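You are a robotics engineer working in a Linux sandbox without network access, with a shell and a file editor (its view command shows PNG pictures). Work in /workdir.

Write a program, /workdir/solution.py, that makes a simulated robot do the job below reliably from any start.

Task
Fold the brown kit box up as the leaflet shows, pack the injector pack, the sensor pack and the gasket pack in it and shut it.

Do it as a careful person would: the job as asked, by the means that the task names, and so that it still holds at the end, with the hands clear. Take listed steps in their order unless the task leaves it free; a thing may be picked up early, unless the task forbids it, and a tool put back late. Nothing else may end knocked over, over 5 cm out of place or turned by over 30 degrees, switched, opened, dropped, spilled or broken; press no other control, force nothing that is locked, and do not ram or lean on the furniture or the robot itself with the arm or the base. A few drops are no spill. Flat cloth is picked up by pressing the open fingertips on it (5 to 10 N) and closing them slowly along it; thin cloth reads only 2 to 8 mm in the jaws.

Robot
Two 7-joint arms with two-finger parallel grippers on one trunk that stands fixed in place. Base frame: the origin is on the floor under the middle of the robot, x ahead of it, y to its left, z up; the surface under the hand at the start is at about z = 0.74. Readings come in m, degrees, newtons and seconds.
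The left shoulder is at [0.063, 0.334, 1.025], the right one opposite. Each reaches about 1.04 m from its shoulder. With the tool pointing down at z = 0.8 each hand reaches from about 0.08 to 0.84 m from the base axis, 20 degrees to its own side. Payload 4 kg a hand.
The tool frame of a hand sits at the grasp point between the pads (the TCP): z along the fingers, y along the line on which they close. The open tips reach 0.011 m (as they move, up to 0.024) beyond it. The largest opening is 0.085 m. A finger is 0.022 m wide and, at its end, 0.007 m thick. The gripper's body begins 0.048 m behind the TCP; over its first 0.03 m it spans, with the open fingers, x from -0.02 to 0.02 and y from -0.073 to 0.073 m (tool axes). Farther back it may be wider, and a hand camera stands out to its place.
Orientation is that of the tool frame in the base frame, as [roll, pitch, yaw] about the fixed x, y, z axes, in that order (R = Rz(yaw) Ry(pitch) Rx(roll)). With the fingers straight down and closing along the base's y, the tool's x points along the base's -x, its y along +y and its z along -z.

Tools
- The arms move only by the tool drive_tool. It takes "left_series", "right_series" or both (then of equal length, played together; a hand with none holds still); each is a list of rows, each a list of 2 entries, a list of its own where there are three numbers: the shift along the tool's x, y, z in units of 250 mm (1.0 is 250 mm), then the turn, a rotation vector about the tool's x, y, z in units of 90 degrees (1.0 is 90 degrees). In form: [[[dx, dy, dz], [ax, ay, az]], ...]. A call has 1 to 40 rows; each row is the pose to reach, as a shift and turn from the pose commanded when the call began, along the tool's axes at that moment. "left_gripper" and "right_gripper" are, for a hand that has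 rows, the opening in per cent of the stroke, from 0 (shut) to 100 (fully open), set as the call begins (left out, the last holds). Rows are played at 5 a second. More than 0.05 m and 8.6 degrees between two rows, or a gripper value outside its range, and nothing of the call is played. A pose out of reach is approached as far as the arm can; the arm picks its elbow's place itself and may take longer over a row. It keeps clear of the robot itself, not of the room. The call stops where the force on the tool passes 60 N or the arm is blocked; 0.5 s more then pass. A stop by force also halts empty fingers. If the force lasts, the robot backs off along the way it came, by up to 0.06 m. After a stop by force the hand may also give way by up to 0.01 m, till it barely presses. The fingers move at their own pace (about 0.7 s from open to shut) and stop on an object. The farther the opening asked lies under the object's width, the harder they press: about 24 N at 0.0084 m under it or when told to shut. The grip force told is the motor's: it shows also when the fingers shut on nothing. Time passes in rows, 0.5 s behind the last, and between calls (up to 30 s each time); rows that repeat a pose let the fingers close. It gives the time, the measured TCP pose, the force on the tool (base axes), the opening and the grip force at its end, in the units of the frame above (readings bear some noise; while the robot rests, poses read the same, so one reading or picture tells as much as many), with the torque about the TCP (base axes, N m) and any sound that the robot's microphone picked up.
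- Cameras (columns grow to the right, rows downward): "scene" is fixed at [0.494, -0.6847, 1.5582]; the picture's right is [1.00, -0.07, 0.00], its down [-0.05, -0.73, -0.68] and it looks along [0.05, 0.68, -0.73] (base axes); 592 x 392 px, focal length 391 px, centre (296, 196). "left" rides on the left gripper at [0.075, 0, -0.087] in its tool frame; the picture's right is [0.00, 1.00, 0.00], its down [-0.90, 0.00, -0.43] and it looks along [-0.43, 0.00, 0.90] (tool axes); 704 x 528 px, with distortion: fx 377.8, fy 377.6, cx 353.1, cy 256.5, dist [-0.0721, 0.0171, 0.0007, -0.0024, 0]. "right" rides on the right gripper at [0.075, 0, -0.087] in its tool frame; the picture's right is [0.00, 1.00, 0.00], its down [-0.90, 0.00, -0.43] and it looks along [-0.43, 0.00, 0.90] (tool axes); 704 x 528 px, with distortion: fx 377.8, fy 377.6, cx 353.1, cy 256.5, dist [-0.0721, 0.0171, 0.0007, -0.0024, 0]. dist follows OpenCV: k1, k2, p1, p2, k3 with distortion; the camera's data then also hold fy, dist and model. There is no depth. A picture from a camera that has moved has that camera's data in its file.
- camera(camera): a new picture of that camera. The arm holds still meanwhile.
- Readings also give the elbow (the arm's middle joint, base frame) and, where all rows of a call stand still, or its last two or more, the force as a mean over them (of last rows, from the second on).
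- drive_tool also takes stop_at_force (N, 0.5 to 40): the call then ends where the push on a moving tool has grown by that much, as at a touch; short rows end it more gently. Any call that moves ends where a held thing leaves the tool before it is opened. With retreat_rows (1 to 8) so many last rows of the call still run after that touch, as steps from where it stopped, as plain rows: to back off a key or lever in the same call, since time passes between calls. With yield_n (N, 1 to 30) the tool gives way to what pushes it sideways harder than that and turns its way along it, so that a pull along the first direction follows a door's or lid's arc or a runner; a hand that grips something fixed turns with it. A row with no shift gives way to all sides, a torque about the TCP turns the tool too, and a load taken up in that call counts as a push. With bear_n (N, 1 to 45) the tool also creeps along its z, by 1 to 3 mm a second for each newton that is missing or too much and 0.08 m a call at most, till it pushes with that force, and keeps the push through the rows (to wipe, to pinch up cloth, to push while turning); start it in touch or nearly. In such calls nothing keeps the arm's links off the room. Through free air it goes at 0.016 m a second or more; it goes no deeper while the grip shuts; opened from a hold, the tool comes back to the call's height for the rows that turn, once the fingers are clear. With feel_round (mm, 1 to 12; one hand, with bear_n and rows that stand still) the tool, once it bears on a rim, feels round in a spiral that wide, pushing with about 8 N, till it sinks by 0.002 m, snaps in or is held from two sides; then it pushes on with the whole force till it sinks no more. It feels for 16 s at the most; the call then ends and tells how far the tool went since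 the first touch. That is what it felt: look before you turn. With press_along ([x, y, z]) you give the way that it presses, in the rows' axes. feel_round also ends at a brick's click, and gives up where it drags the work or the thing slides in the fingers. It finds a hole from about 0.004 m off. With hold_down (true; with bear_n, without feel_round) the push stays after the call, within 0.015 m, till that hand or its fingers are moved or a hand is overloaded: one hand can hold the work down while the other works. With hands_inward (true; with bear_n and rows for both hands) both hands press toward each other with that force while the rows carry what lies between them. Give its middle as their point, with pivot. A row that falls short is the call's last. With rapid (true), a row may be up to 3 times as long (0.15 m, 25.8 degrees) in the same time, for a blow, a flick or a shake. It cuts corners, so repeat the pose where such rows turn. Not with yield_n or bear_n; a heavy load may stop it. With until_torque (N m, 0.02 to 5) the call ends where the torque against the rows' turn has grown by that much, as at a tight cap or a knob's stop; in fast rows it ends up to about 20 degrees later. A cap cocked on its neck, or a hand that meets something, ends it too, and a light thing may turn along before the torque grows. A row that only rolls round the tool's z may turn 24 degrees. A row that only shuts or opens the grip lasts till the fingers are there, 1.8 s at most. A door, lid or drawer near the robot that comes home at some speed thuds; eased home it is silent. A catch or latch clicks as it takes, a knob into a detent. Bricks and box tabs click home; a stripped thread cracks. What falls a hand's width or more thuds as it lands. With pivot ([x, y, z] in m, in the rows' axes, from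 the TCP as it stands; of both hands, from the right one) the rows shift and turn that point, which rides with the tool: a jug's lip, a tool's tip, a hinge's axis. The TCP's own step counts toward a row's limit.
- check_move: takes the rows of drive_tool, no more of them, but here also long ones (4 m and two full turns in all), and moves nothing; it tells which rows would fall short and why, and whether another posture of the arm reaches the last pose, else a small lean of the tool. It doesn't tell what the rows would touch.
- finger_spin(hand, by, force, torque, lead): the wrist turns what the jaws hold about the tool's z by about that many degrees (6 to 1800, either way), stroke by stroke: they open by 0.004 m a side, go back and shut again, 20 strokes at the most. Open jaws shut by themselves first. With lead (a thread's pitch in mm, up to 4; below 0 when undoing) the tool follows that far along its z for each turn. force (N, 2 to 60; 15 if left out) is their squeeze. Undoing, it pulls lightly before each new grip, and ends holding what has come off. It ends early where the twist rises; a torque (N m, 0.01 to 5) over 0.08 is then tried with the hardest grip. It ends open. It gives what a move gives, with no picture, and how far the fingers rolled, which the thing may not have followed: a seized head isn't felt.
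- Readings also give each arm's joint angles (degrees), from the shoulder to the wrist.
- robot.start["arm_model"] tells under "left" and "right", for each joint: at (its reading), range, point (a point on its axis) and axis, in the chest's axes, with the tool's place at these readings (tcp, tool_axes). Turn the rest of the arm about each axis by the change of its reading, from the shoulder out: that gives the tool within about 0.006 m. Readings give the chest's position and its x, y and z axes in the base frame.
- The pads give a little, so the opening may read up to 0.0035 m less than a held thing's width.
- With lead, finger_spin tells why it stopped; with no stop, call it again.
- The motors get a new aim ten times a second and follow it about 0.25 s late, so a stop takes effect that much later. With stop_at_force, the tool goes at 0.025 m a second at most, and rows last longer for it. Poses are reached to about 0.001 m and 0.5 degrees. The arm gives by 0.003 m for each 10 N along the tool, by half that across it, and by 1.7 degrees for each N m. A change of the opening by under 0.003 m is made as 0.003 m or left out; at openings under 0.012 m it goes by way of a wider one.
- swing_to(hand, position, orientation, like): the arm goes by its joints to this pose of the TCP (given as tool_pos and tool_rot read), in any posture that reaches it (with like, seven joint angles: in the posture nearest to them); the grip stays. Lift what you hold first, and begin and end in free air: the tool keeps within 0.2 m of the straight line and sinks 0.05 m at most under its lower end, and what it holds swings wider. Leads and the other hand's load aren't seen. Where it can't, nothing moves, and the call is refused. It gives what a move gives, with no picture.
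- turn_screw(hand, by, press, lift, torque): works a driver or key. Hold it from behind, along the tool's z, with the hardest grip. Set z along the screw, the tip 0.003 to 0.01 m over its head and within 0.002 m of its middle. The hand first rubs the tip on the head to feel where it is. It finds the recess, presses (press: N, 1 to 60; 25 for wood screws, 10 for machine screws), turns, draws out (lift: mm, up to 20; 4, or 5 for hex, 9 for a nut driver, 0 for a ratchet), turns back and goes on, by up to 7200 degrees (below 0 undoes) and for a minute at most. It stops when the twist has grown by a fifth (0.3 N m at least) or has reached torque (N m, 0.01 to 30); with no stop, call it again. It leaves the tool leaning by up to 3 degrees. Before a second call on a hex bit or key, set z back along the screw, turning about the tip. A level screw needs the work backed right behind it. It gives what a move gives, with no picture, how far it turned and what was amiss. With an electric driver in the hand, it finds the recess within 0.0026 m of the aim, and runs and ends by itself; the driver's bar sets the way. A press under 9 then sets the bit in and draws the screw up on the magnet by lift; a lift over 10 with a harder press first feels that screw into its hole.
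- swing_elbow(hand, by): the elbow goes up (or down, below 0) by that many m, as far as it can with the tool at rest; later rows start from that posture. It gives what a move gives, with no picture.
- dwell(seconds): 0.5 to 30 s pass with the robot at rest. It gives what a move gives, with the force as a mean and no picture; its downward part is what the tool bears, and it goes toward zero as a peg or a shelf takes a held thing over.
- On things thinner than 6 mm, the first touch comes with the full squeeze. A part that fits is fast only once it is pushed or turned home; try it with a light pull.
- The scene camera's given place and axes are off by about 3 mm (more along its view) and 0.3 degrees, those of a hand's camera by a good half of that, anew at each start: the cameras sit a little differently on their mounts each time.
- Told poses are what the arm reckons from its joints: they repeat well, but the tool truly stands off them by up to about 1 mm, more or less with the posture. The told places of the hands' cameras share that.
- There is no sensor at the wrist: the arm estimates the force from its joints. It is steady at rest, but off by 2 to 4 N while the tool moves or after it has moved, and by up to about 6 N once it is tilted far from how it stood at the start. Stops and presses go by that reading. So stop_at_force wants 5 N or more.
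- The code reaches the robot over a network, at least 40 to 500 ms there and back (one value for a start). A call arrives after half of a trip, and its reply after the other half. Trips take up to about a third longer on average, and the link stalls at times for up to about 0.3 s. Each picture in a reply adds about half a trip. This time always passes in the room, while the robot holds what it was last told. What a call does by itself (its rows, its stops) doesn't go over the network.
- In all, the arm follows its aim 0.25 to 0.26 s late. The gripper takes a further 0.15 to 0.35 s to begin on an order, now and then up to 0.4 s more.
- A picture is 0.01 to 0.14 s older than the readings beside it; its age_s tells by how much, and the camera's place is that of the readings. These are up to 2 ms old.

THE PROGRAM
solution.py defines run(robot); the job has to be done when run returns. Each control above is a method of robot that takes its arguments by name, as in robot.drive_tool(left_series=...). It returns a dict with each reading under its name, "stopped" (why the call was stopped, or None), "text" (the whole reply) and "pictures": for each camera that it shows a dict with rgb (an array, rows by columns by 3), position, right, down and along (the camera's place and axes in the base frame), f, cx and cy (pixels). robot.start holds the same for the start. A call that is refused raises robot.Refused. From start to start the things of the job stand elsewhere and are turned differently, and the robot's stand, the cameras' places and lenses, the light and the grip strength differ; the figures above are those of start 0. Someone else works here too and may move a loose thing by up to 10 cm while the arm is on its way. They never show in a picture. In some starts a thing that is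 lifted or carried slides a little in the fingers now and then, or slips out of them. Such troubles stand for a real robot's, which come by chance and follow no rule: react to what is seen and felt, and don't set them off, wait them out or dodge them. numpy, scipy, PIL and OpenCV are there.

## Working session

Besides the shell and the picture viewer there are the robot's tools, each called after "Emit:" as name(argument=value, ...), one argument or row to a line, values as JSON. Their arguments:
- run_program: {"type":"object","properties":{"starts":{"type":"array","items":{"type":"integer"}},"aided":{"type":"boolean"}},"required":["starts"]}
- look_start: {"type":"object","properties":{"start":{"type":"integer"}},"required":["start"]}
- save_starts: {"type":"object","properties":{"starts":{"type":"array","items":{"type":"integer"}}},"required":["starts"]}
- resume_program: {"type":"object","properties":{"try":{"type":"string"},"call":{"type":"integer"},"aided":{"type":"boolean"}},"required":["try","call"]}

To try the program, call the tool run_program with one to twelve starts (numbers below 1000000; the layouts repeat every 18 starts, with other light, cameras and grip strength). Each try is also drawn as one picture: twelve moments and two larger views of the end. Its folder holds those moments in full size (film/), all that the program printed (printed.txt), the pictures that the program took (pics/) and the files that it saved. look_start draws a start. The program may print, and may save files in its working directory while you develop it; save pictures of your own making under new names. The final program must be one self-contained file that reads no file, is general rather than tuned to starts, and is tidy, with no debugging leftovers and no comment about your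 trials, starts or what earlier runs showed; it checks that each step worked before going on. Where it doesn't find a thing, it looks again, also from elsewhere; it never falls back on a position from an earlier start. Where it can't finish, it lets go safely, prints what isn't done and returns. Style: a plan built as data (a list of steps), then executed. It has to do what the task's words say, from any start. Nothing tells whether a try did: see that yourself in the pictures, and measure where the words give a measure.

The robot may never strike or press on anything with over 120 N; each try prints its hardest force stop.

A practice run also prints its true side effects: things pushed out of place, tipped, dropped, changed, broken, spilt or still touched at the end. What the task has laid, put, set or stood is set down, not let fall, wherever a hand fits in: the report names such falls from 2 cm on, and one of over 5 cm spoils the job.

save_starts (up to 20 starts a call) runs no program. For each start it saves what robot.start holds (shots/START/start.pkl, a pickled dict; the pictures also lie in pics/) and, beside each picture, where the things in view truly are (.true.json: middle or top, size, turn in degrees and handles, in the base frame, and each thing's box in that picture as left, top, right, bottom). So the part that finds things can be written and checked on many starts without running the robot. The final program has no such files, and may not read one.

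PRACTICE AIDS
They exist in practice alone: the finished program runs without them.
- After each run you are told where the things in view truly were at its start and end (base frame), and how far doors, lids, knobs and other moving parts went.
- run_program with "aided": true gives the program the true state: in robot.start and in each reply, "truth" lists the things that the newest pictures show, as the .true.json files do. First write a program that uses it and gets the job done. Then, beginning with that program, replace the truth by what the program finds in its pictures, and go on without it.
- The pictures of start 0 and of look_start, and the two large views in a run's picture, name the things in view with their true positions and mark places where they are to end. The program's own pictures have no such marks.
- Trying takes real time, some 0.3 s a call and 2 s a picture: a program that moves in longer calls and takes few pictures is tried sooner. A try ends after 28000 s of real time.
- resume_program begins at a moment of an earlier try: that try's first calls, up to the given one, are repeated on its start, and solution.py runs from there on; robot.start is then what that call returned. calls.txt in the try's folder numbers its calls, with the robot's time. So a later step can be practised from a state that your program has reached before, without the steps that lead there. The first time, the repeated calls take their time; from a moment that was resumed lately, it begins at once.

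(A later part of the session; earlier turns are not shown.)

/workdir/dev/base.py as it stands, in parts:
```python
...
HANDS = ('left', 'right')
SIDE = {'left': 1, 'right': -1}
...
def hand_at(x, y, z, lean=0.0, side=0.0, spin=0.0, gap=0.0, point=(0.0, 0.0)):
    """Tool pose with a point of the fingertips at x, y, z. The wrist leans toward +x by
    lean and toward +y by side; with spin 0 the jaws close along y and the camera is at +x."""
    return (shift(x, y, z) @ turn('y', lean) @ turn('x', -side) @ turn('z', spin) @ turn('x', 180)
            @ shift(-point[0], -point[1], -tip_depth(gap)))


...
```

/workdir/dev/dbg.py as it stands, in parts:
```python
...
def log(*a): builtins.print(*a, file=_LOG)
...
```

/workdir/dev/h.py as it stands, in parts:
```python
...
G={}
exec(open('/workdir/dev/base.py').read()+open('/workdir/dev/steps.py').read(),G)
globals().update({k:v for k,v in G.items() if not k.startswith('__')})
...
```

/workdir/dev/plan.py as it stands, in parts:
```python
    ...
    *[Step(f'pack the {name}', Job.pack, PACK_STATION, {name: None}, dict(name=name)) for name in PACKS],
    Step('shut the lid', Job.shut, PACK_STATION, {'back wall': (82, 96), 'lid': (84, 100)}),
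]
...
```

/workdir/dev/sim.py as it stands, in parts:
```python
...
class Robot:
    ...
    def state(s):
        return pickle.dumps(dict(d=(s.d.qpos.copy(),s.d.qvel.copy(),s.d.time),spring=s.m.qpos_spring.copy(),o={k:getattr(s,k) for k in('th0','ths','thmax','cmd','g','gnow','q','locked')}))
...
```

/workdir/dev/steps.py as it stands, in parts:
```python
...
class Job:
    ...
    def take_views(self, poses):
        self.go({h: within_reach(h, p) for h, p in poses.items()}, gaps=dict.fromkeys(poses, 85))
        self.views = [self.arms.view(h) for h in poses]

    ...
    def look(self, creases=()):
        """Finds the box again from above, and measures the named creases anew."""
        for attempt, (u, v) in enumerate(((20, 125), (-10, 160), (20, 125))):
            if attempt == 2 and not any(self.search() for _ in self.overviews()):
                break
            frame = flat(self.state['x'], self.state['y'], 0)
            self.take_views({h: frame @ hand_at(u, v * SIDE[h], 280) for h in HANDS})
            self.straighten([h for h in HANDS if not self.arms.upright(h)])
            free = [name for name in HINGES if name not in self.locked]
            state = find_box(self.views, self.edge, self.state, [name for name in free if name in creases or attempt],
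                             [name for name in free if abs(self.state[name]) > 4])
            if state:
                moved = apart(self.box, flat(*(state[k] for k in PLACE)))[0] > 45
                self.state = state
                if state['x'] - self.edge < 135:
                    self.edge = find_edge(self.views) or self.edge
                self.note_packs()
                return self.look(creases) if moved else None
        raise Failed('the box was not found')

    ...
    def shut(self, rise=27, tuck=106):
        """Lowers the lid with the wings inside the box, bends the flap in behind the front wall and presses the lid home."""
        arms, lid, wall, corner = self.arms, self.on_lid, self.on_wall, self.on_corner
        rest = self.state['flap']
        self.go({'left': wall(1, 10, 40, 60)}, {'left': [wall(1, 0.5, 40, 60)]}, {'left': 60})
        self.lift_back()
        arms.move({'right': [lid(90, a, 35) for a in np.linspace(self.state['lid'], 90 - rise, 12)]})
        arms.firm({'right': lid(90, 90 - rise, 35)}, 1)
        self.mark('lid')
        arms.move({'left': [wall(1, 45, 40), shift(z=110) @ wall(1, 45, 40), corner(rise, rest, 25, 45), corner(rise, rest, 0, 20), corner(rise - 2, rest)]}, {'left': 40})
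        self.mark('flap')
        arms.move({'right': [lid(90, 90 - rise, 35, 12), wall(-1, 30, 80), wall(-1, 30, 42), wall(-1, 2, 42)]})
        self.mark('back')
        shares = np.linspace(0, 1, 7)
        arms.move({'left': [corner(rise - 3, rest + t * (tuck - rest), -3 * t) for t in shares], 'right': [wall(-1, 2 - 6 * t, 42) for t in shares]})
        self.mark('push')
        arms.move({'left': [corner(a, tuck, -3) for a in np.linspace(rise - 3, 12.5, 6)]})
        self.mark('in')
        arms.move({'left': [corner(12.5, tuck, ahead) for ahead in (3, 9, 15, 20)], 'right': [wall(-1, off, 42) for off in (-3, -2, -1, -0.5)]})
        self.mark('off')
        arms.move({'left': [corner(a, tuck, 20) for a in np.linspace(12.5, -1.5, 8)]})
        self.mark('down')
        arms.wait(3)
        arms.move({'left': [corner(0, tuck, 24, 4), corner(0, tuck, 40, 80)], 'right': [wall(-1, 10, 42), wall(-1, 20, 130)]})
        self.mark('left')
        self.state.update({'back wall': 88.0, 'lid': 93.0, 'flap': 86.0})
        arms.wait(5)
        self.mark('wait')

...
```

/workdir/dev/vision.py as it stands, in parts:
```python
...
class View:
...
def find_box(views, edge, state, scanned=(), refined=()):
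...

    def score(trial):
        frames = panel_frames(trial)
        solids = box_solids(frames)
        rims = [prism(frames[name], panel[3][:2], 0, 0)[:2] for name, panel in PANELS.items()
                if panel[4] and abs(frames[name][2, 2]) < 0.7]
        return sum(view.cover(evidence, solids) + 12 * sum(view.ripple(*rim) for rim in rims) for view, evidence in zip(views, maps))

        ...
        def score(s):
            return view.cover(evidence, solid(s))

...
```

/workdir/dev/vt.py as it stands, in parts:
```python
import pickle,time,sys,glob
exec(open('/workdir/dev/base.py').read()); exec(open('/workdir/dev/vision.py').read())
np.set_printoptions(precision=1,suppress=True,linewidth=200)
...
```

```bash
cd /workdir && cat > dev/lg.sh <<'E'
#!/bin/bash
# lg.sh RUN [from-title]
f=$(ls -d /workdir/runs/$1*/log.txt | head -1)
grep -v "STATE" $f | sed -n "/^== ${2:-}/,\$p" | sed -E 's/\[[0-9.]+s\]//; s/ tilt 0//; s/(FFE|NFE|FW|WT|IW|FS|NS)=(90|89|88|91|92|87)(\/(8[7-9]|9[0-2]))? //g; s/  +/ /g; s/stopped in row ([0-9]+) \((l|r)[a-z]* hand\): the held thing left.*/held-left \2\1/' | cut -c1-210
E
chmod +x dev/lg.sh; dev/lg.sh 035; cat runs/035*/joints.txt | head -20
```

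```text
== shut the lid #232 t=524 edge=452.0
 up #235 t=538 BW=88 FBE=90 FWG=94 L=3 NBE=90 NWG=95 box [-1.3 0.8] 0.1 l[-3 0 0]g60.5 r[-1 -2 -2]g0.0
 lid #237 t=542 BW=90 FBE=90 FWG=94 F=53 L=56 NBE=90 box [-0.3 2.8] 0.1 l[-1 1 -1]g60.5 r[-3 -4 12]g0.0
 flap #238 t=546 BW=90 FBE=90 FWG=94 F=54 L=65 NBE=90 NWG=95 box [-0.3 2.8] 0.1 l[-2 -1 0]g40.0 r[-1 -2 10]g0.0
 back #239 t=548 BW=90 FBE=90 FWG=94 F=55 L=64 NBE=90 box [-0.3 2.8] 0.1 l[-1 -2 2]g40.0 r[-1 0 -1]g0.0
 push #240 t=550 BW=90 FBE=90 FWG=94 F=103 L=66 NBE=90 box [-0.3 0.8] 0.1 l[0 4 1]g40.3 r[-2 -5 -1]g0.0
 in #241 t=552 BW=90 FBE=90 FWG=94 F=106 L=77 NBE=90 box [-0.3 0.8] 0.1 l[-1 3 1]g40.3 r[-1 -5 0]g0.0
 off #242 t=553 BW=87 FBE=89 FWG=94 F=93 L=79 NBE=90 box [-1.3 11.8] 1.1 l[-1 -2 0]g40.0 r[-1 -1 0]g0.0
 down #243 t=556 BW=89 FBE=91 FWG=94 F=87 L=93 NBE=90 box [-0.3 -0.2] 0.1 l[-1 3 0]g41.3 r[-2 -3 -1]g0.0
 left #245 t=561 BW=88 FBE=90 FWG=94 F=86 L=94 NBE=90 box [-0.3 1.8] 0.1 l[-2 0 -1]g38.7 r[-1 0 -1]g0.0
 wait #246 t=567 BW=88 FBE=90 FWG=94 F=86 L=94 NBE=90 box [-0.3 1.8] 0.1 l[-2 1 -1]g38.7 r[-1 0 0]g0.0
 fit #249 t=571 0.81 at (130,43,0.2) err (0.3,-0.6,0.2) FBE=85/90 NBE=86/90 BW=88/88 L=106/94 FWG=97/94 NWG=94 F=86/86 
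>> shut the lid: not yet right: lid
 up #252 t=583 BW=88 FBE=90 F=86 L=95 NBE=90 NWG=95 box [-0.3 0.6] -0.2 l[-2 0 -1]g60.0 r[-7 0 33]g0.0
 lid #253 t=586 BW=88 FBE=90 FWG=94 F=85 L=95 NBE=90 box [-0.3 -4.4] -0.2 l[-1 0 -1]g60.0 r[-1 1 -1]g0.0
 flap #254 t=590 BW=88 FBE=90 FWG=94 F=85 L=95 NBE=90 box [-0.3 -4.4] -0.2 l[ 0 -2 0]g40.0 r[-1 1 -1]g0.0
 back #255 t=592 BW=88 FBE=90 FWG=94 F=85 L=94 NBE=90 box [-1.3 -0.4] -0.2 l[ 0 -1 0]g40.0 r[ 0 -1 0]g0.0
 push #256 t=594 BW=88 FBE=90 FWG=94 F=85 L=94 NBE=90 box [-1.3 5.6] -0.2 l[0 0 0]g40.0 r[ 0 -1 0]g0.0
 in #257 t=596 BW=88 FBE=90 FWG=94 F=85 L=94 NBE=90 box [-1.3 5.6] -0.2 l[ 0 -1 0]g40.0 r[ 0 -1 0]g0.0
 off #258 t=597 BW=88 FBE=90 FWG=94 F=85 L=94 NBE=90 box [-1.3 5.6] -0.2 l[-2 -3 -1]g40.0 r[0 0 0]g0.0
 down #259 t=599 BW=88 FBE=90 FWG=94 F=85 L=94 NBE=90 box [-1.3 3.6] -0.2 l[-2 1 -2]g40.0 r[ 0 0 -1]g0.0
 left #261 t=605 BW=88 FBE=90 FWG=94 F=85 L=94 NBE=90 box [-1.3 3.6] -0.2 l[-2 0 0]g40.0 r[-1 -1 -1]g0.0
 wait #262 t=610 BW=88 FBE=90 FWG=94 F=85 L=94 NBE=90 box [-1.3 3.6] -0.2 l[-2 0 -1]g40.0 r[-1 -1 -1]g0.0
 fit #265 t=615 0.86 at (130,47,0.3) err (1.0,-0.2,0.3) FBE=84/90 NBE=86/90 BW=88/88 L=96/94 FWG=98/94 NWG=94 F=86/85 
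>> The box is folded, packed and shut.
== shut the lid
233 drive [ 22  53  34  91 -67  65 -46] [  7  51 -59  44  43 100 -44]
234 drive [ 22  53  34  91 -67  65 -46] [-48  65 -56  79  12  62 -86]
235 drive [ 22  53  34  91 -67  65 -46] [ -17   57  -50   87    9   40 -108]
236 drive [ 22  53  34  91 -67  65 -46] [ -13   59  -49   86   10   37 -111]
237 drive [ 22  53  34  91 -67  65 -46] [ -13   59  -48   86   10   37 -111]
238 drive [ 35  44  29  79 -30  63   2] [ -13   59  -48   86   10   36 -111]
239 drive [ 35  44  29  79 -30  64   2] [ -13   59  -45   87   13   37 -112]
240 drive [ 26  43  22  84 -41  58  12] [ -12   59  -44   87   13   37 -112]
241 drive [ 15  46  13  89 -52  55  28] [ -12   59  -44   87   13   37 -112]
242 drive [ 12  46  13  89 -51  57  30] [ -12   59  -45   87   13   36 -112]
243 drive [  1  54   6  90 -62  59  48] [ -12   59  -45   87   13   37 -112]
244 dwell [  1  54   6  90 -62  59  48] [ -12   59  -45   87   13   37 -112]
245 drive [  1  45   9  90 -56  66  39] [ -17   51  -49   84   10   47 -112]
246 dwell [  1  45   9  90 -56  66  39] [ -16   52  -49   84   10   47 -112]
247 drive [ 29  38  27  55 -16  90  -7] [  8  50 -55  43  39 100 -42]
250 drive [ 19  52  28  91 -63  61 -48] [  8  50 -54  43  39 100 -42]
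251 drive [ 19  52  28  91 -63  61 -48] [ -12   59  -50   84   11   39 -114]
252 drive [ 19  52  28  91 -63  61 -48] [ -13   61  -49   86   11   36 -111]
253 drive [ 19  52  28  91 -63  61 -48] [ -13   60  -49   85   11   38 -111]
```

```bash
cd /workdir && python3 - <<'E'
p='dev/vision.py'; s=open(p).read()
s=s.replace("""    def score(trial):
        frames""","""    def score(trial):
        if trial['back wall'] + trial['lid'] > 183:
            return -np.inf
        frames""")
open(p,'w').write(s)
p='dev/steps.py'; s=open(p).read()
s=s.replace("""            self.take_views({h: frame @ hand_at(u, v * SIDE[h], 280) for h in HANDS})
            self.straighten""","""            poses = {h: frame @ hand_at(u, v * SIDE[h], 280) for h in HANDS}
            if self.state['lid'] > 80:   # a lid that is ajar shows only from low down
                poses['right'] = frame @ hand_at(u, -280, 170, side=-50)
            self.take_views(poses)
            self.straighten""")
s=s.replace("np.linspace(12.5, -1.5, 8)","np.linspace(12.5, -0.4, 8)")
s=s.replace("self.state.update({'back wall': 88.0, 'lid': 93.0, 'flap': 86.0})","self.state.update({'back wall': 88.0, 'lid': 92.0, 'flap': 87.0})")
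open(p,'w').write(s)
p='dev/plan.py'; s=open(p).read()
s=s.replace("{'back wall': (82, 96), 'lid': (84, 100)}","{'back wall': (82, 96), 'lid': (86, 100)}")
open(p,'w').write(s)
E
python3 dev/mk.py
```

```text
1128 lines
```

Emit:
run_program(
  starts=[4,12,5,15],
  aided=true,
)

```text
start 4: the program ran to its end; ended at 796 s after 343 calls; force stops 0; side effects: kit box lid is still touched; injector pack was let fall 3 cm into its place; picture: runs/036_start4/film.png
truly, at the start (base frame, m): brown kit box middle [0.49, 0.054, 0.741], turned -171.0 degrees; injector pack middle [0.664, 0.347, 0.753], turned -114.0 degrees; brown kit box inside top [0.491, 0.052, 0.743], turned -171.0 degrees; sensor pack middle [0.432, 0.339, 0.753], turned -147.0 degrees; gasket pack middle [0.506, -0.424, 0.75], turned -170.0 degrees; brown kit box inner wall middle [0.465, 0.224, 0.741], turned to -0.0 degrees (shut 90.0, open 0.0); brown kit box wall top middle [0.469, 0.195, 0.741], turned to -0.0 degrees (shut 90.0, open 0.0); brown kit box front wall middle [0.474, 0.166, 0.741], turned to -0.0 degrees (shut 90.0, open 0.0); brown kit box left front ear middle [0.6, 0.184, 0.741], turned to -0.0 degrees (shut 90.0, open 0.0); brown kit box right back ear middle [0.38, -0.077, 0.741], turned to 0.0 degrees (shut 90.0, open 0.0); brown kit box back wall middle [0.507, -0.058, 0.741], turned to -0.0 degrees (shut 90.0, open 0.0); brown kit box right lid wing middle [0.407, -0.186, 0.741], turned to 0.0 degrees (shut 90.0, open 0.0); brown kit box lid middle [0.523, -0.165, 0.741], turned to 0.0 degrees (shut 90.0, open 0.0); brown kit box right front ear middle [0.347, 0.146, 0.741], turned to -0.0 degrees (shut 90.0, open 0.0); brown kit box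 right side middle [0.364, 0.035, 0.741], turned to 0.0 degrees (shut 90.0, open 0.0); brown kit box left side middle [0.617, 0.073, 0.741], turned to 0.0 degrees (shut 90.0, open 0.0)
truly, at the end (base frame, m): brown kit box middle [0.32, -0.304, 0.741], turned 100.0 degrees; injector pack middle [0.449, -0.268, 0.753], turned -170.0 degrees; brown kit box inside top [0.319, -0.305, 0.743], turned 100.0 degrees; sensor pack middle [0.512, 0.439, 0.753], turned -180.0 degrees; gasket pack middle [0.506, -0.424, 0.75], turned -170.0 degrees; brown kit box lid flap middle [0.121, -0.338, 0.939], turned to 56.6 degrees (shut 90.0, open 0.0); brown kit box right lid wing middle [0.157, -0.236, 0.866], turned to 96.7 degrees (shut 90.0, open 0.0); brown kit box lid middle [0.158, -0.332, 0.851], turned to 2.3 degrees (shut 90.0, open 0.0); brown kit box left lid wing middle [0.189, -0.423, 0.866], turned to 94.6 degrees (shut 90.0, open 0.0); brown kit box right back ear middle [0.225, -0.247, 0.768], turned to 87.6 degrees (shut 90.0, open 0.0); brown kit box back wall middle [0.219, -0.322, 0.763], turned to 53.3 degrees (shut 90.0, open 0.0); brown kit box right side middle [0.303, -0.204, 0.768], turned to 90.2 degrees (shut 90.0, open 0.0)
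truly, parts that move: brown kit box inner wall turns from 90 (shut) to 0 (open) degrees: -0 at the start, -0 to 111.8 on the way, 90.5 at the end; brown kit box wall top turns from 90 (shut) to 0 (open) degrees: -0 at the start, -0 to 98.2 on the way, 88.8 at the end; brown kit box front wall turns from 90 (shut) to 0 (open) degrees: -0 at the start, -0 to 90.6 on the way, 89.5 at the end; brown kit box left front ear turns from 90 (shut) to 0 (open) degrees: -0 at the start, -45.3 to 151.9 on the way, 89.6 at the end; brown kit box right back ear turns from 90 (shut) to 0 (open) degrees: 0 at the start, -66.1 to 150.6 on the way, 87.6 at the end; brown kit box back wall turns from 90 (shut) to 0 (open) degrees: -0 at the start, -0.4 to 87 on the way, 53.3 at the end; brown kit box right lid wing turns from 90 (shut) to 0 (open) degrees: 0 at the start, 0 to 168.1 on the way, 96.7 at the end; brown kit box lid turns from 90 (shut) to 0 (open) degrees: 0 at the start, -1.9 to 5.5 on the way, 2.3 at the end
turn two ears in: stopped in row 1 (left hand): the force on the tool changed by as much as was asked; the commanded pose now lies on the row's line, as far along as the tool got
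start the back wall: a pose was out of reach
start the back wall: a pose was out of reach
start the back wall: a pose was out of reach
pack the injector pack: a pose was out of reach
pack the injector pack: a pose was out of reach
pack the injector pack: a pose was out of reach
pack the injector pack: a pose was out of reach
Stopped (pack the injector pack). Not done: pack the injector pack; pack the sensor pack; pack the gasket pack; shut the lid

start 12: the program ran to its end; ended at 199 s after 112 calls; force stops 0; side effects: none; picture: runs/036_start12/film.png
truly, at the start (base frame, m): brown kit box middle [0.624, 0.131, 0.741], turned 176.0 degrees; injector pack middle [0.844, 0.421, 0.753], turned -167.0 degrees; brown kit box inside top [0.624, 0.13, 0.743], turned 176.0 degrees; sensor pack middle [0.659, 0.431, 0.753], turned -175.0 degrees; gasket pack middle [0.825, -0.277, 0.75], turned -11.0 degrees; brown kit box right lid wing middle [0.491, -0.085, 0.741], turned to 0.0 degrees (shut 90.0, open 0.0); brown kit box lid flap middle [0.602, -0.193, 0.741], turned to 0.0 degrees (shut 90.0, open 0.0); brown kit box lid middle [0.609, -0.09, 0.741], turned to 0.0 degrees (shut 90.0, open 0.0); brown kit box right back ear middle [0.488, 0.028, 0.741], turned to 0.0 degrees (shut 90.0, open 0.0); brown kit box back wall middle [0.616, 0.018, 0.741], turned to -0.0 degrees (shut 90.0, open 0.0); brown kit box left lid wing middle [0.726, -0.101, 0.741], turned to 0.0 degrees (shut 90.0, open 0.0); brown kit box right front ear middle [0.503, 0.252, 0.741], turned to -0.0 degrees (shut 90.0, open 0.0); brown kit box inner wall middle [0.635, 0.303, 0.741], turned to -0.0 degrees (shut 90.0, open 0.0); brown kit box wall top middle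 [0.633, 0.274, 0.741], turned to -0.0 degrees (shut 90.0, open 0.0); brown kit box front wall middle [0.631, 0.244, 0.741], turned to -0.0 degrees (shut 90.0, open 0.0); brown kit box left back ear middle [0.744, 0.01, 0.741], turned to 0.0 degrees (shut 90.0, open 0.0)
truly, at the end (base frame, m): brown kit box middle [0.526, 0.097, 0.742], turned -177.0 degrees; injector pack middle [0.844, 0.421, 0.753], turned -167.0 degrees; brown kit box inside top [0.526, 0.095, 0.743], turned -177.0 degrees; sensor pack middle [0.659, 0.431, 0.753], turned -175.0 degrees; gasket pack middle [0.825, -0.277, 0.75], turned -11.0 degrees; brown kit box left back ear middle [0.645, -0.008, 0.768], turned to -21.9 degrees (shut 90.0, open 0.0); brown kit box right back ear middle [0.416, -0.018, 0.768], turned to -28.8 degrees (shut 90.0, open 0.0); brown kit box back wall middle [0.532, -0.017, 0.742], turned to -0.0 degrees (shut 90.0, open 0.0); brown kit box left lid wing middle [0.632, -0.123, 0.762], turned to 95.7 degrees (shut 90.0, open 0.0); brown kit box right lid wing middle [0.443, -0.133, 0.762], turned to 95.8 degrees (shut 90.0, open 0.0); brown kit box lid middle [0.537, -0.124, 0.741], turned to 0.0 degrees (shut 90.0, open 0.0); brown kit box left side middle [0.629, 0.102, 0.768], turned to 88.1 degrees (shut 90.0, open 0.0); brown kit box right side middle [0.425, 0.092, 0.768], turned to 89.7 degrees (shut 90.0, open 0.0); brown kit box lid flap middle [0.542, -0.228, 0.742], turned to 0.0 degrees (shut 90.0, open 0.0); brown kit box left front ear middle [0.634, 0.213, 0.768], turned to -21.3 degrees (shut 90.0, open 0.0); brown kit box right front ear middle [0.405, 0.2, 0.768], turned to -28.8 degrees (shut 90.0, open 0.0)
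truly, parts that move: brown kit box right lid wing turns from 90 (shut) to 0 (open) degrees: 0 at the start, 0 to 166.6 on the way, 95.8 at the end; brown kit box lid flap turns from 90 (shut) to 0 (open) degrees: 0 at the start, 0 to 0 on the way, 0 at the end; brown kit box lid turns from 90 (shut) to 0 (open) degrees: 0 at the start, 0 to 0.1 on the way, 0 at the end; brown kit box right back ear turns from 90 (shut) to 0 (open) degrees: 0 at the start, -58.4 to 0.1 on the way, -28.8 at the end; brown kit box back wall turns from 90 (shut) to 0 (open) degrees: -0 at the start, -0.1 to -0 on the way, -0 at the end; brown kit box left lid wing turns from 90 (shut) to 0 (open) degrees: 0 at the start, 0 to 167.7 on the way, 95.7 at the end; brown kit box right front ear turns from 90 (shut) to 0 (open) degrees: -0 at the start, -58.4 to -0 on the way, -28.8 at the end; brown kit box inner wall turns from 90 (shut) to 0 (open) degrees: -0 at the start, -0 to -0 on the way, -0 at the end
crease the near wing: a pose was out of reach
crease the near wing: a pose was out of reach
crease the near wing: a pose was out of reach
crease the near wing: a pose was out of reach
Stopped (crease the near wing). Not done: crease the near wing; turn two ears in; turn the other ears in; crease the tuck flap; fold the front wall up; roll the inner wall in; take the front as locked; start the back wall; fold the back wall up; pack the injector pack; pack the sensor pack; pack the gasket pack; shut the lid

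start 5: the program ran to its end; ended at 540 s after 248 calls; force stops 0; side effects: none; picture: runs/036_start5/film.png
truly, at the start (base frame, m): brown kit box middle [0.507, 0.19, 0.741], turned 157.0 degrees; injector pack middle [0.786, 0.464, 0.753], turned 29.0 degrees; brown kit box inside top [0.507, 0.188, 0.743], turned 157.0 degrees; sensor pack middle [0.483, 0.517, 0.753], turned 86.0 degrees; gasket pack middle [0.55, -0.204, 0.75], turned -3.0 degrees; brown kit box lid middle [0.422, -0.015, 0.741], turned to -0.0 degrees (shut 90.0, open 0.0); brown kit box right lid wing middle [0.312, 0.028, 0.741], turned to 0.0 degrees (shut 90.0, open 0.0); brown kit box back wall middle [0.464, 0.085, 0.741], turned to -0.0 degrees (shut 90.0, open 0.0); brown kit box lid flap middle [0.382, -0.11, 0.741], turned to 0.0 degrees (shut 90.0, open 0.0); brown kit box right back ear middle [0.346, 0.135, 0.741], turned to 0.0 degrees (shut 90.0, open 0.0); brown kit box left lid wing middle [0.53, -0.063, 0.741], turned to 0.0 degrees (shut 90.0, open 0.0); brown kit box inner wall middle [0.574, 0.349, 0.741], turned to -0.0 degrees (shut 90.0, open 0.0); brown kit box left back ear middle [0.582, 0.037, 0.741], turned to 0.0 degrees (shut 90.0, open 0.0); brown kit box right front ear middle [0.432, 0.343, 0.741], turned to -0.0 degrees (shut 90.0, open 0.0); brown kit box wall top middle [0.562, 0.322, 0.741], turned to -0.0 degrees (shut 90.0, open 0.0); brown kit box right side middle [0.389, 0.239, 0.741], turned to 0.0 degrees (shut 90.0, open 0.0)
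truly, at the end (base frame, m): brown kit box middle [0.484, 0.068, 0.741], turned 180.0 degrees; brown kit box wall top middle [0.485, 0.152, 0.795], turned to 87.9 degrees (shut 90.0, open 0.0); brown kit box back wall middle [0.484, -0.019, 0.768], turned to 87.7 degrees (shut 90.0, open 0.0); brown kit box left back ear middle [0.556, -0.016, 0.768], turned to 89.5 degrees (shut 90.0, open 0.0); brown kit box front wall middle [0.485, 0.155, 0.768], turned to 89.5 degrees (shut 90.0, open 0.0); brown kit box lid flap middle [0.485, 0.143, 0.77], turned to 86.5 degrees (shut 90.0, open 0.0); brown kit box inner wall middle [0.485, 0.148, 0.769], turned to 91.3 degrees (shut 90.0, open 0.0); brown kit box lid middle [0.484, 0.061, 0.793], turned to 93.3 degrees (shut 90.0, open 0.0); brown kit box left front ear middle [0.557, 0.151, 0.768], turned to 89.6 degrees (shut 90.0, open 0.0); brown kit box left lid wing middle [0.58, 0.064, 0.772], turned to 93.9 degrees (shut 90.0, open 0.0); brown kit box left side middle [0.586, 0.068, 0.768], turned to 89.6 degrees (shut 90.0, open 0.0); brown kit box right lid wing middle [0.389, 0.065, 0.772], turned to 94.4 degrees (shut 90.0, open 0.0); brown kit box right side middle [0.383, 0.069, 0.768], turned to 89.8 degrees (shut 90.0, open 0.0); kit box leaflet middle [0.843, -0.028, 0.873], turned -88.0 degrees
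truly, parts that move: brown kit box lid turns from 90 (shut) to 0 (open) degrees: -0 at the start, -2.1 to 93.3 on the way, 93.3 at the end; brown kit box right lid wing turns from 90 (shut) to 0 (open) degrees: 0 at the start, 0 to 166 on the way, 94.4 at the end; brown kit box back wall turns from 90 (shut) to 0 (open) degrees: -0 at the start, -0.1 to 90.5 on the way, 87.7 at the end; brown kit box lid flap turns from 90 (shut) to 0 (open) degrees: 0 at the start, 0 to 111.3 on the way, 86.5 at the end; brown kit box right back ear turns from 90 (shut) to 0 (open) degrees: 0 at the start, -54.1 to 151.5 on the way, 89.5 at the end; brown kit box left lid wing turns from 90 (shut) to 0 (open) degrees: 0 at the start, 0 to 165.1 on the way, 93.9 at the end; brown kit box inner wall turns from 90 (shut) to 0 (open) degrees: -0 at the start, -0 to 108.2 on the way, 91.3 at the end; brown kit box left back ear turns from 90 (shut) to 0 (open) degrees: 0 at the start, -48.5 to 152.3 on the way, 89.5 at the end
The box is folded, packed and shut.

start 15: the program ran to its end; ended at 673 s after 258 calls; force stops 0; side effects: none; picture: runs/036_start15/film.png
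truly, at the start (base frame, m): brown kit box middle [0.594, -0.007, 0.741], turned 170.0 degrees; injector pack middle [0.678, 0.3, 0.753], turned 11.0 degrees; brown kit box inside top [0.593, -0.009, 0.743], turned 170.0 degrees; sensor pack middle [0.579, 0.276, 0.753], turned 84.0 degrees; gasket pack middle [0.762, -0.393, 0.75], turned 130.0 degrees; brown kit box lid middle [0.554, -0.225, 0.741], turned to 0.0 degrees (shut 90.0, open 0.0); brown kit box right lid wing middle [0.437, -0.207, 0.741], turned to 0.0 degrees (shut 90.0, open 0.0); brown kit box lid flap middle [0.535, -0.326, 0.741], turned to 0.0 degrees (shut 90.0, open 0.0); brown kit box back wall middle [0.573, -0.118, 0.741], turned to -0.0 degrees (shut 90.0, open 0.0); brown kit box right back ear middle [0.447, -0.095, 0.741], turned to 0.0 degrees (shut 90.0, open 0.0); brown kit box left lid wing middle [0.669, -0.249, 0.741], turned to 0.0 degrees (shut 90.0, open 0.0); brown kit box right front ear middle [0.488, 0.127, 0.741], turned to -0.0 degrees (shut 90.0, open 0.0); brown kit box inner wall middle [0.625, 0.163, 0.741], turned to -0.0 degrees (shut 90.0, open 0.0); brown kit box left back ear middle [0.699, -0.141, 0.741], turned to 0.0 degrees (shut 90.0, open 0.0); brown kit box wall top middle [0.62, 0.134, 0.741], turned to -0.0 degrees (shut 90.0, open 0.0); brown kit box right side middle [0.468, 0.016, 0.741], turned to 0.0 degrees (shut 90.0, open 0.0)
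truly, at the end (base frame, m): brown kit box middle [0.584, 0.05, 0.741], turned 180.0 degrees; brown kit box wall top middle [0.584, 0.134, 0.795], turned to 87.5 degrees (shut 90.0, open 0.0); brown kit box back wall middle [0.584, -0.038, 0.768], turned to 87.7 degrees (shut 90.0, open 0.0); brown kit box lid flap middle [0.584, 0.125, 0.771], turned to 86.9 degrees (shut 90.0, open 0.0); brown kit box left back ear middle [0.656, -0.033, 0.768], turned to 89.5 degrees (shut 90.0, open 0.0); brown kit box front wall middle [0.584, 0.137, 0.768], turned to 89.5 degrees (shut 90.0, open 0.0); brown kit box inner wall middle [0.584, 0.13, 0.769], turned to 91.7 degrees (shut 90.0, open 0.0); brown kit box lid middle [0.584, 0.043, 0.794], turned to 92.9 degrees (shut 90.0, open 0.0); brown kit box left front ear middle [0.657, 0.133, 0.768], turned to 89.6 degrees (shut 90.0, open 0.0); brown kit box left lid wing middle [0.679, 0.046, 0.773], turned to 94.5 degrees (shut 90.0, open 0.0); brown kit box left side middle [0.686, 0.05, 0.768], turned to 89.4 degrees (shut 90.0, open 0.0); brown kit box right lid wing middle [0.488, 0.046, 0.773], turned to 93.9 degrees (shut 90.0, open 0.0); brown kit box right side middle [0.482, 0.05, 0.768], turned to 89.4 degrees (shut 90.0, open 0.0); kit box leaflet middle [0.953, 0.0, 0.873], turned -81.0 degrees
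truly, parts that move: brown kit box lid turns from 90 (shut) to 0 (open) degrees: 0 at the start, -1.9 to 92.9 on the way, 92.9 at the end; brown kit box right lid wing turns from 90 (shut) to 0 (open) degrees: 0 at the start, 0 to 163 on the way, 93.9 at the end; brown kit box lid flap turns from 90 (shut) to 0 (open) degrees: 0 at the start, 0 to 108.5 on the way, 86.9 at the end; brown kit box back wall turns from 90 (shut) to 0 (open) degrees: -0 at the start, -0.1 to 90.5 on the way, 87.7 at the end; brown kit box right back ear turns from 90 (shut) to 0 (open) degrees: 0 at the start, -27.4 to 150.9 on the way, 89.5 at the end; brown kit box left lid wing turns from 90 (shut) to 0 (open) degrees: 0 at the start, 0 to 164.4 on the way, 94.5 at the end; brown kit box right front ear turns from 90 (shut) to 0 (open) degrees: -0 at the start, -27.4 to 151.9 on the way, 89.6 at the end; brown kit box inner wall turns from 90 (shut) to 0 (open) degrees: -0 at the start, -0 to 108.3 on the way, 91.7 at the end
The box is folded, packed and shut.
```

```bash
cd /workdir; ls dev; wc -l dev/*.py solution.py; cat dev/base.py
```

```text
base.py
dbg.py
edges.json
fake.py
geo.py
grid.py
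h.py
kin.py
lg.sh
lib0.py
lib1.py
mk.py
old_steps.py
ortho.py
plan.py
poses.json
real.py
seq.py
sim.py
steps.py
vision.py
vt.py
   195 dev/base.py
    93 dev/dbg.py
    64 dev/fake.py
    29 dev/geo.py
     8 dev/grid.py
    32 dev/h.py
    31 dev/kin.py
    24 dev/lib0.py
    83 dev/lib1.py
    21 dev/mk.py
   335 dev/old_steps.py
    18 dev/ortho.py
    57 dev/plan.py
    50 dev/real.py
    23 dev/seq.py
   217 dev/sim.py
   543 dev/steps.py
   239 dev/vision.py
    32 dev/vt.py
  1127 solution.py
  3221 total
import re
from collections import namedtuple

import cv2
import numpy as np
from scipy.spatial.transform import Rotation

HANDS = ('left', 'right')
SIDE = {'left': 1, 'right': -1}
OTHER = {'left': 'right', 'right': 'left'}
TABLE = 740.0
CARD = 2.6
TIP = 23.6
PAD = 11.0
SHOULDER = np.array([63.0, 334.0, 1025.0])
WRIST = 306.0
REACH = (262.0, 722.0)
POSTURE = [0, 30, 0, 85, 0, 70, 0]


# ---------------------------------------------------------------- frames (mm, degrees)

def sin(a):
    return np.sin(np.radians(a))


def cos(a):
    return np.cos(np.radians(a))


def shift(x=0.0, y=0.0, z=0.0):
    m = np.eye(4)
    m[:3, 3] = x, y, z
    return m


def turn(axis, angle):
    i, j = {'x': (1, 2), 'y': (2, 0), 'z': (0, 1)}[axis]
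    m = np.eye(4)
    m[i, i] = m[j, j] = cos(angle)
    m[j, i] = sin(angle)
    m[i, j] = -m[j, i]
    return m


def flat(x, y, yaw):
    """A frame that lies on the table."""
    return shift(x, y, TABLE) @ turn('z', yaw)


def heading(frame):
    return np.degrees(np.arctan2(frame[1, 0], frame[0, 0]))


def tip_depth(gap):
    """How far the fingertips stand beyond the TCP at this opening."""
    return np.sqrt(57.5 ** 2 - (gap / 2 - 5.6) ** 2) - 33.6


def hand_at(x, y, z, lean=0.0, side=0.0, spin=0.0, gap=0.0, point=(0.0, 0.0)):
    """Tool pose with a point of the fingertips at x, y, z. The wrist leans toward +x by
    lean and toward +y by side; with spin 0 the jaws close along y and the camera is at +x."""
    return (shift(x, y, z) @ turn('y', lean) @ turn('x', -side) @ turn('z', spin) @ turn('x', 180)
            @ shift(-point[0], -point[1], -tip_depth(gap)))


def between(a, b, t):
    m = np.eye(4)
    spin = Rotation.from_matrix(a[:3, :3].T @ b[:3, :3]).as_rotvec()
    m[:3, :3] = a[:3, :3] @ Rotation.from_rotvec(spin * t).as_matrix()
    m[:3, 3] = a[:3, 3] + (b[:3, 3] - a[:3, 3]) * t
    return m


def apart(a, b):
    """Distance and angle between two poses."""
    return (np.linalg.norm(a[:3, 3] - b[:3, 3]),
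            np.degrees(Rotation.from_matrix(a[:3, :3].T @ b[:3, :3]).magnitude()))


def fill(last, poses, step):
    """The poses with enough others between them for the rows of a move."""
    out = []
    for pose in poses:
        distance, angle = apart(last, pose)
        n = int(max(1, np.ceil(distance / step), np.ceil(angle / 8.4)))
        out += [between(last, pose, i / n) for i in range(1, n + 1)]
        last = pose
    return out


def arm_span(hand, pose):
    """From the shoulder to the wrist."""
    return (pose @ [0, 0, -WRIST, 1])[:3] - SHOULDER * [1, SIDE[hand], 1]


def within_reach(hand, pose):
    """The pose, shifted ahead or back as far as the arm needs."""
    span = arm_span(hand, pose)
    ahead = np.sqrt(np.maximum(np.square(REACH) - span[1] ** 2 - span[2] ** 2, 0))
    return shift(np.clip(span[0], *ahead) - span[0]) @ pose


class Failed(Exception):
    pass


# ---------------------------------------------------------------- arms

class Arms:
    """Moves the hands through poses given in the base frame."""

    def __init__(self, robot):
        self.robot = robot
        self.now = robot.start
        self.aim = {h: self.pose(h) for h in HANDS}
        self.mount = {h: np.zeros(3) for h in HANDS}

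    def pose(self, hand):
        m = shift(*np.multiply(self.now[hand + '_tool_pos'], 1000))
        m[:3, :3] = Rotation.from_euler('xyz', self.now[hand + '_tool_rot'], degrees=True).as_matrix()
        return m

    def gap(self, hand):
        return self.now[hand + '_finger_gap'] * 1000

    def move(self, ways, gaps=None, step=48.0, holding=False, **options):
        """Plays ways, a list of poses for each hand that moves, and sets the jaws to gaps as it begins."""
        gaps = gaps or {}
        ways = {h: ways.get(h, [self.aim[h]]) for h in HANDS if h in ways or h in gaps}
        while ways:
            ways = {h: fill(self.aim[h], way, step) for h, way in ways.items()}
            count = max(map(len, ways.values()))
            ways = {h: way + way[-1:] * (count - len(way)) for h, way in ways.items()}
            call = {h + '_gripper': min(100.0, g / 0.85) for h, g in gaps.items()}
            for h, way in ways.items():
                call[h + '_series'] = [[list(m[:3, 3] / 250), list(Rotation.from_matrix(m[:3, :3]).as_rotvec() / (np.pi / 2))]
                                       for m in np.linalg.inv(self.aim[h]) @ np.array(way[:40])]
            self.now = self.robot.drive_tool(**call, **options)
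            self.note()
            gaps, done, stop = {}, min(count, 40), self.now['stopped']
            if 'out of reach' in self.now['text']:
                self.aim = {h: self.pose(h) for h in HANDS}
                raise Failed('a pose was out of reach')
            if stop:
                self.aim = {h: self.pose(h) for h in HANDS}
                if holding or 'held thing' not in stop:
                    raise Failed(stop)
                done = min(count - 1, int(re.search(r'row (\d+)', self.now['text']).group(1)))
            else:
                self.aim.update({h: way[done - 1] for h, way in ways.items()})
            ways = {h: way[done:] for h, way in ways.items() if done < count}

    def firm(self, poses, rounds=2):
        """Corrects the hands' aims by what the arms give under load."""
        for _ in range(rounds):
            lags = {h: p[:3, 3] - self.pose(h)[:3, 3] for h, p in poses.items()}
            if max(map(np.linalg.norm, lags.values())) > 1.2:
                self.move({h: [shift(*lag) @ self.aim[h]] for h, lag in lags.items()})

    def swing(self, hand, pose):
        """Takes the hand to a pose with the elbow up."""
        angles = Rotation.from_matrix(pose[:3, :3]).as_euler('xyz', degrees=True)
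        self.now = self.robot.swing_to(hand=hand, position=list(pose[:3, 3] / 1000), orientation=list(angles), like=POSTURE)
        self.aim = {h: self.pose(h) for h in HANDS}

    def upright(self, hand):
        """Whether the elbow is up and the wrist is not turned over."""
        joints = self.now[hand + '_joint angles']
        return joints[1] > 0 and joints[5] > 0 and max(abs(joints[0]), abs(joints[2]), abs(joints[4])) < 100

    def view(self, hand):
        return View(self.robot.camera(camera=hand)['pictures'][hand], self.mount[hand])

    def note(self):
        pass

    def wait(self, seconds):
        self.now = self.robot.dwell(seconds=seconds)

    def raised(self, hand, height):
        """The hand's pose, lifted so that the TCP is at least this high over the table."""
        return shift(z=max(0.0, TABLE + height - self.aim[hand][2, 3])) @ self.aim[hand]

    def route(self, hand, pose, height):
        """A way up, across and down to a pose. The wrist never spins through the half turn."""
        start = self.raised(hand, height)
        end = shift(z=max(0.0, TABLE + height - pose[2, 3])) @ pose
        way = [end]
        a, b = heading(start), heading(end)
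        if abs(a - b) > 150:
            middle = hand_at(0, 0, 0, spin=(a + b) / 2)
            middle[:3, 3] = (start[:3, 3] + end[:3, 3]) / 2
            way.insert(0, middle)
        return [within_reach(hand, p) for p in [start] + fill(start, way, 46)] + [pose]
```

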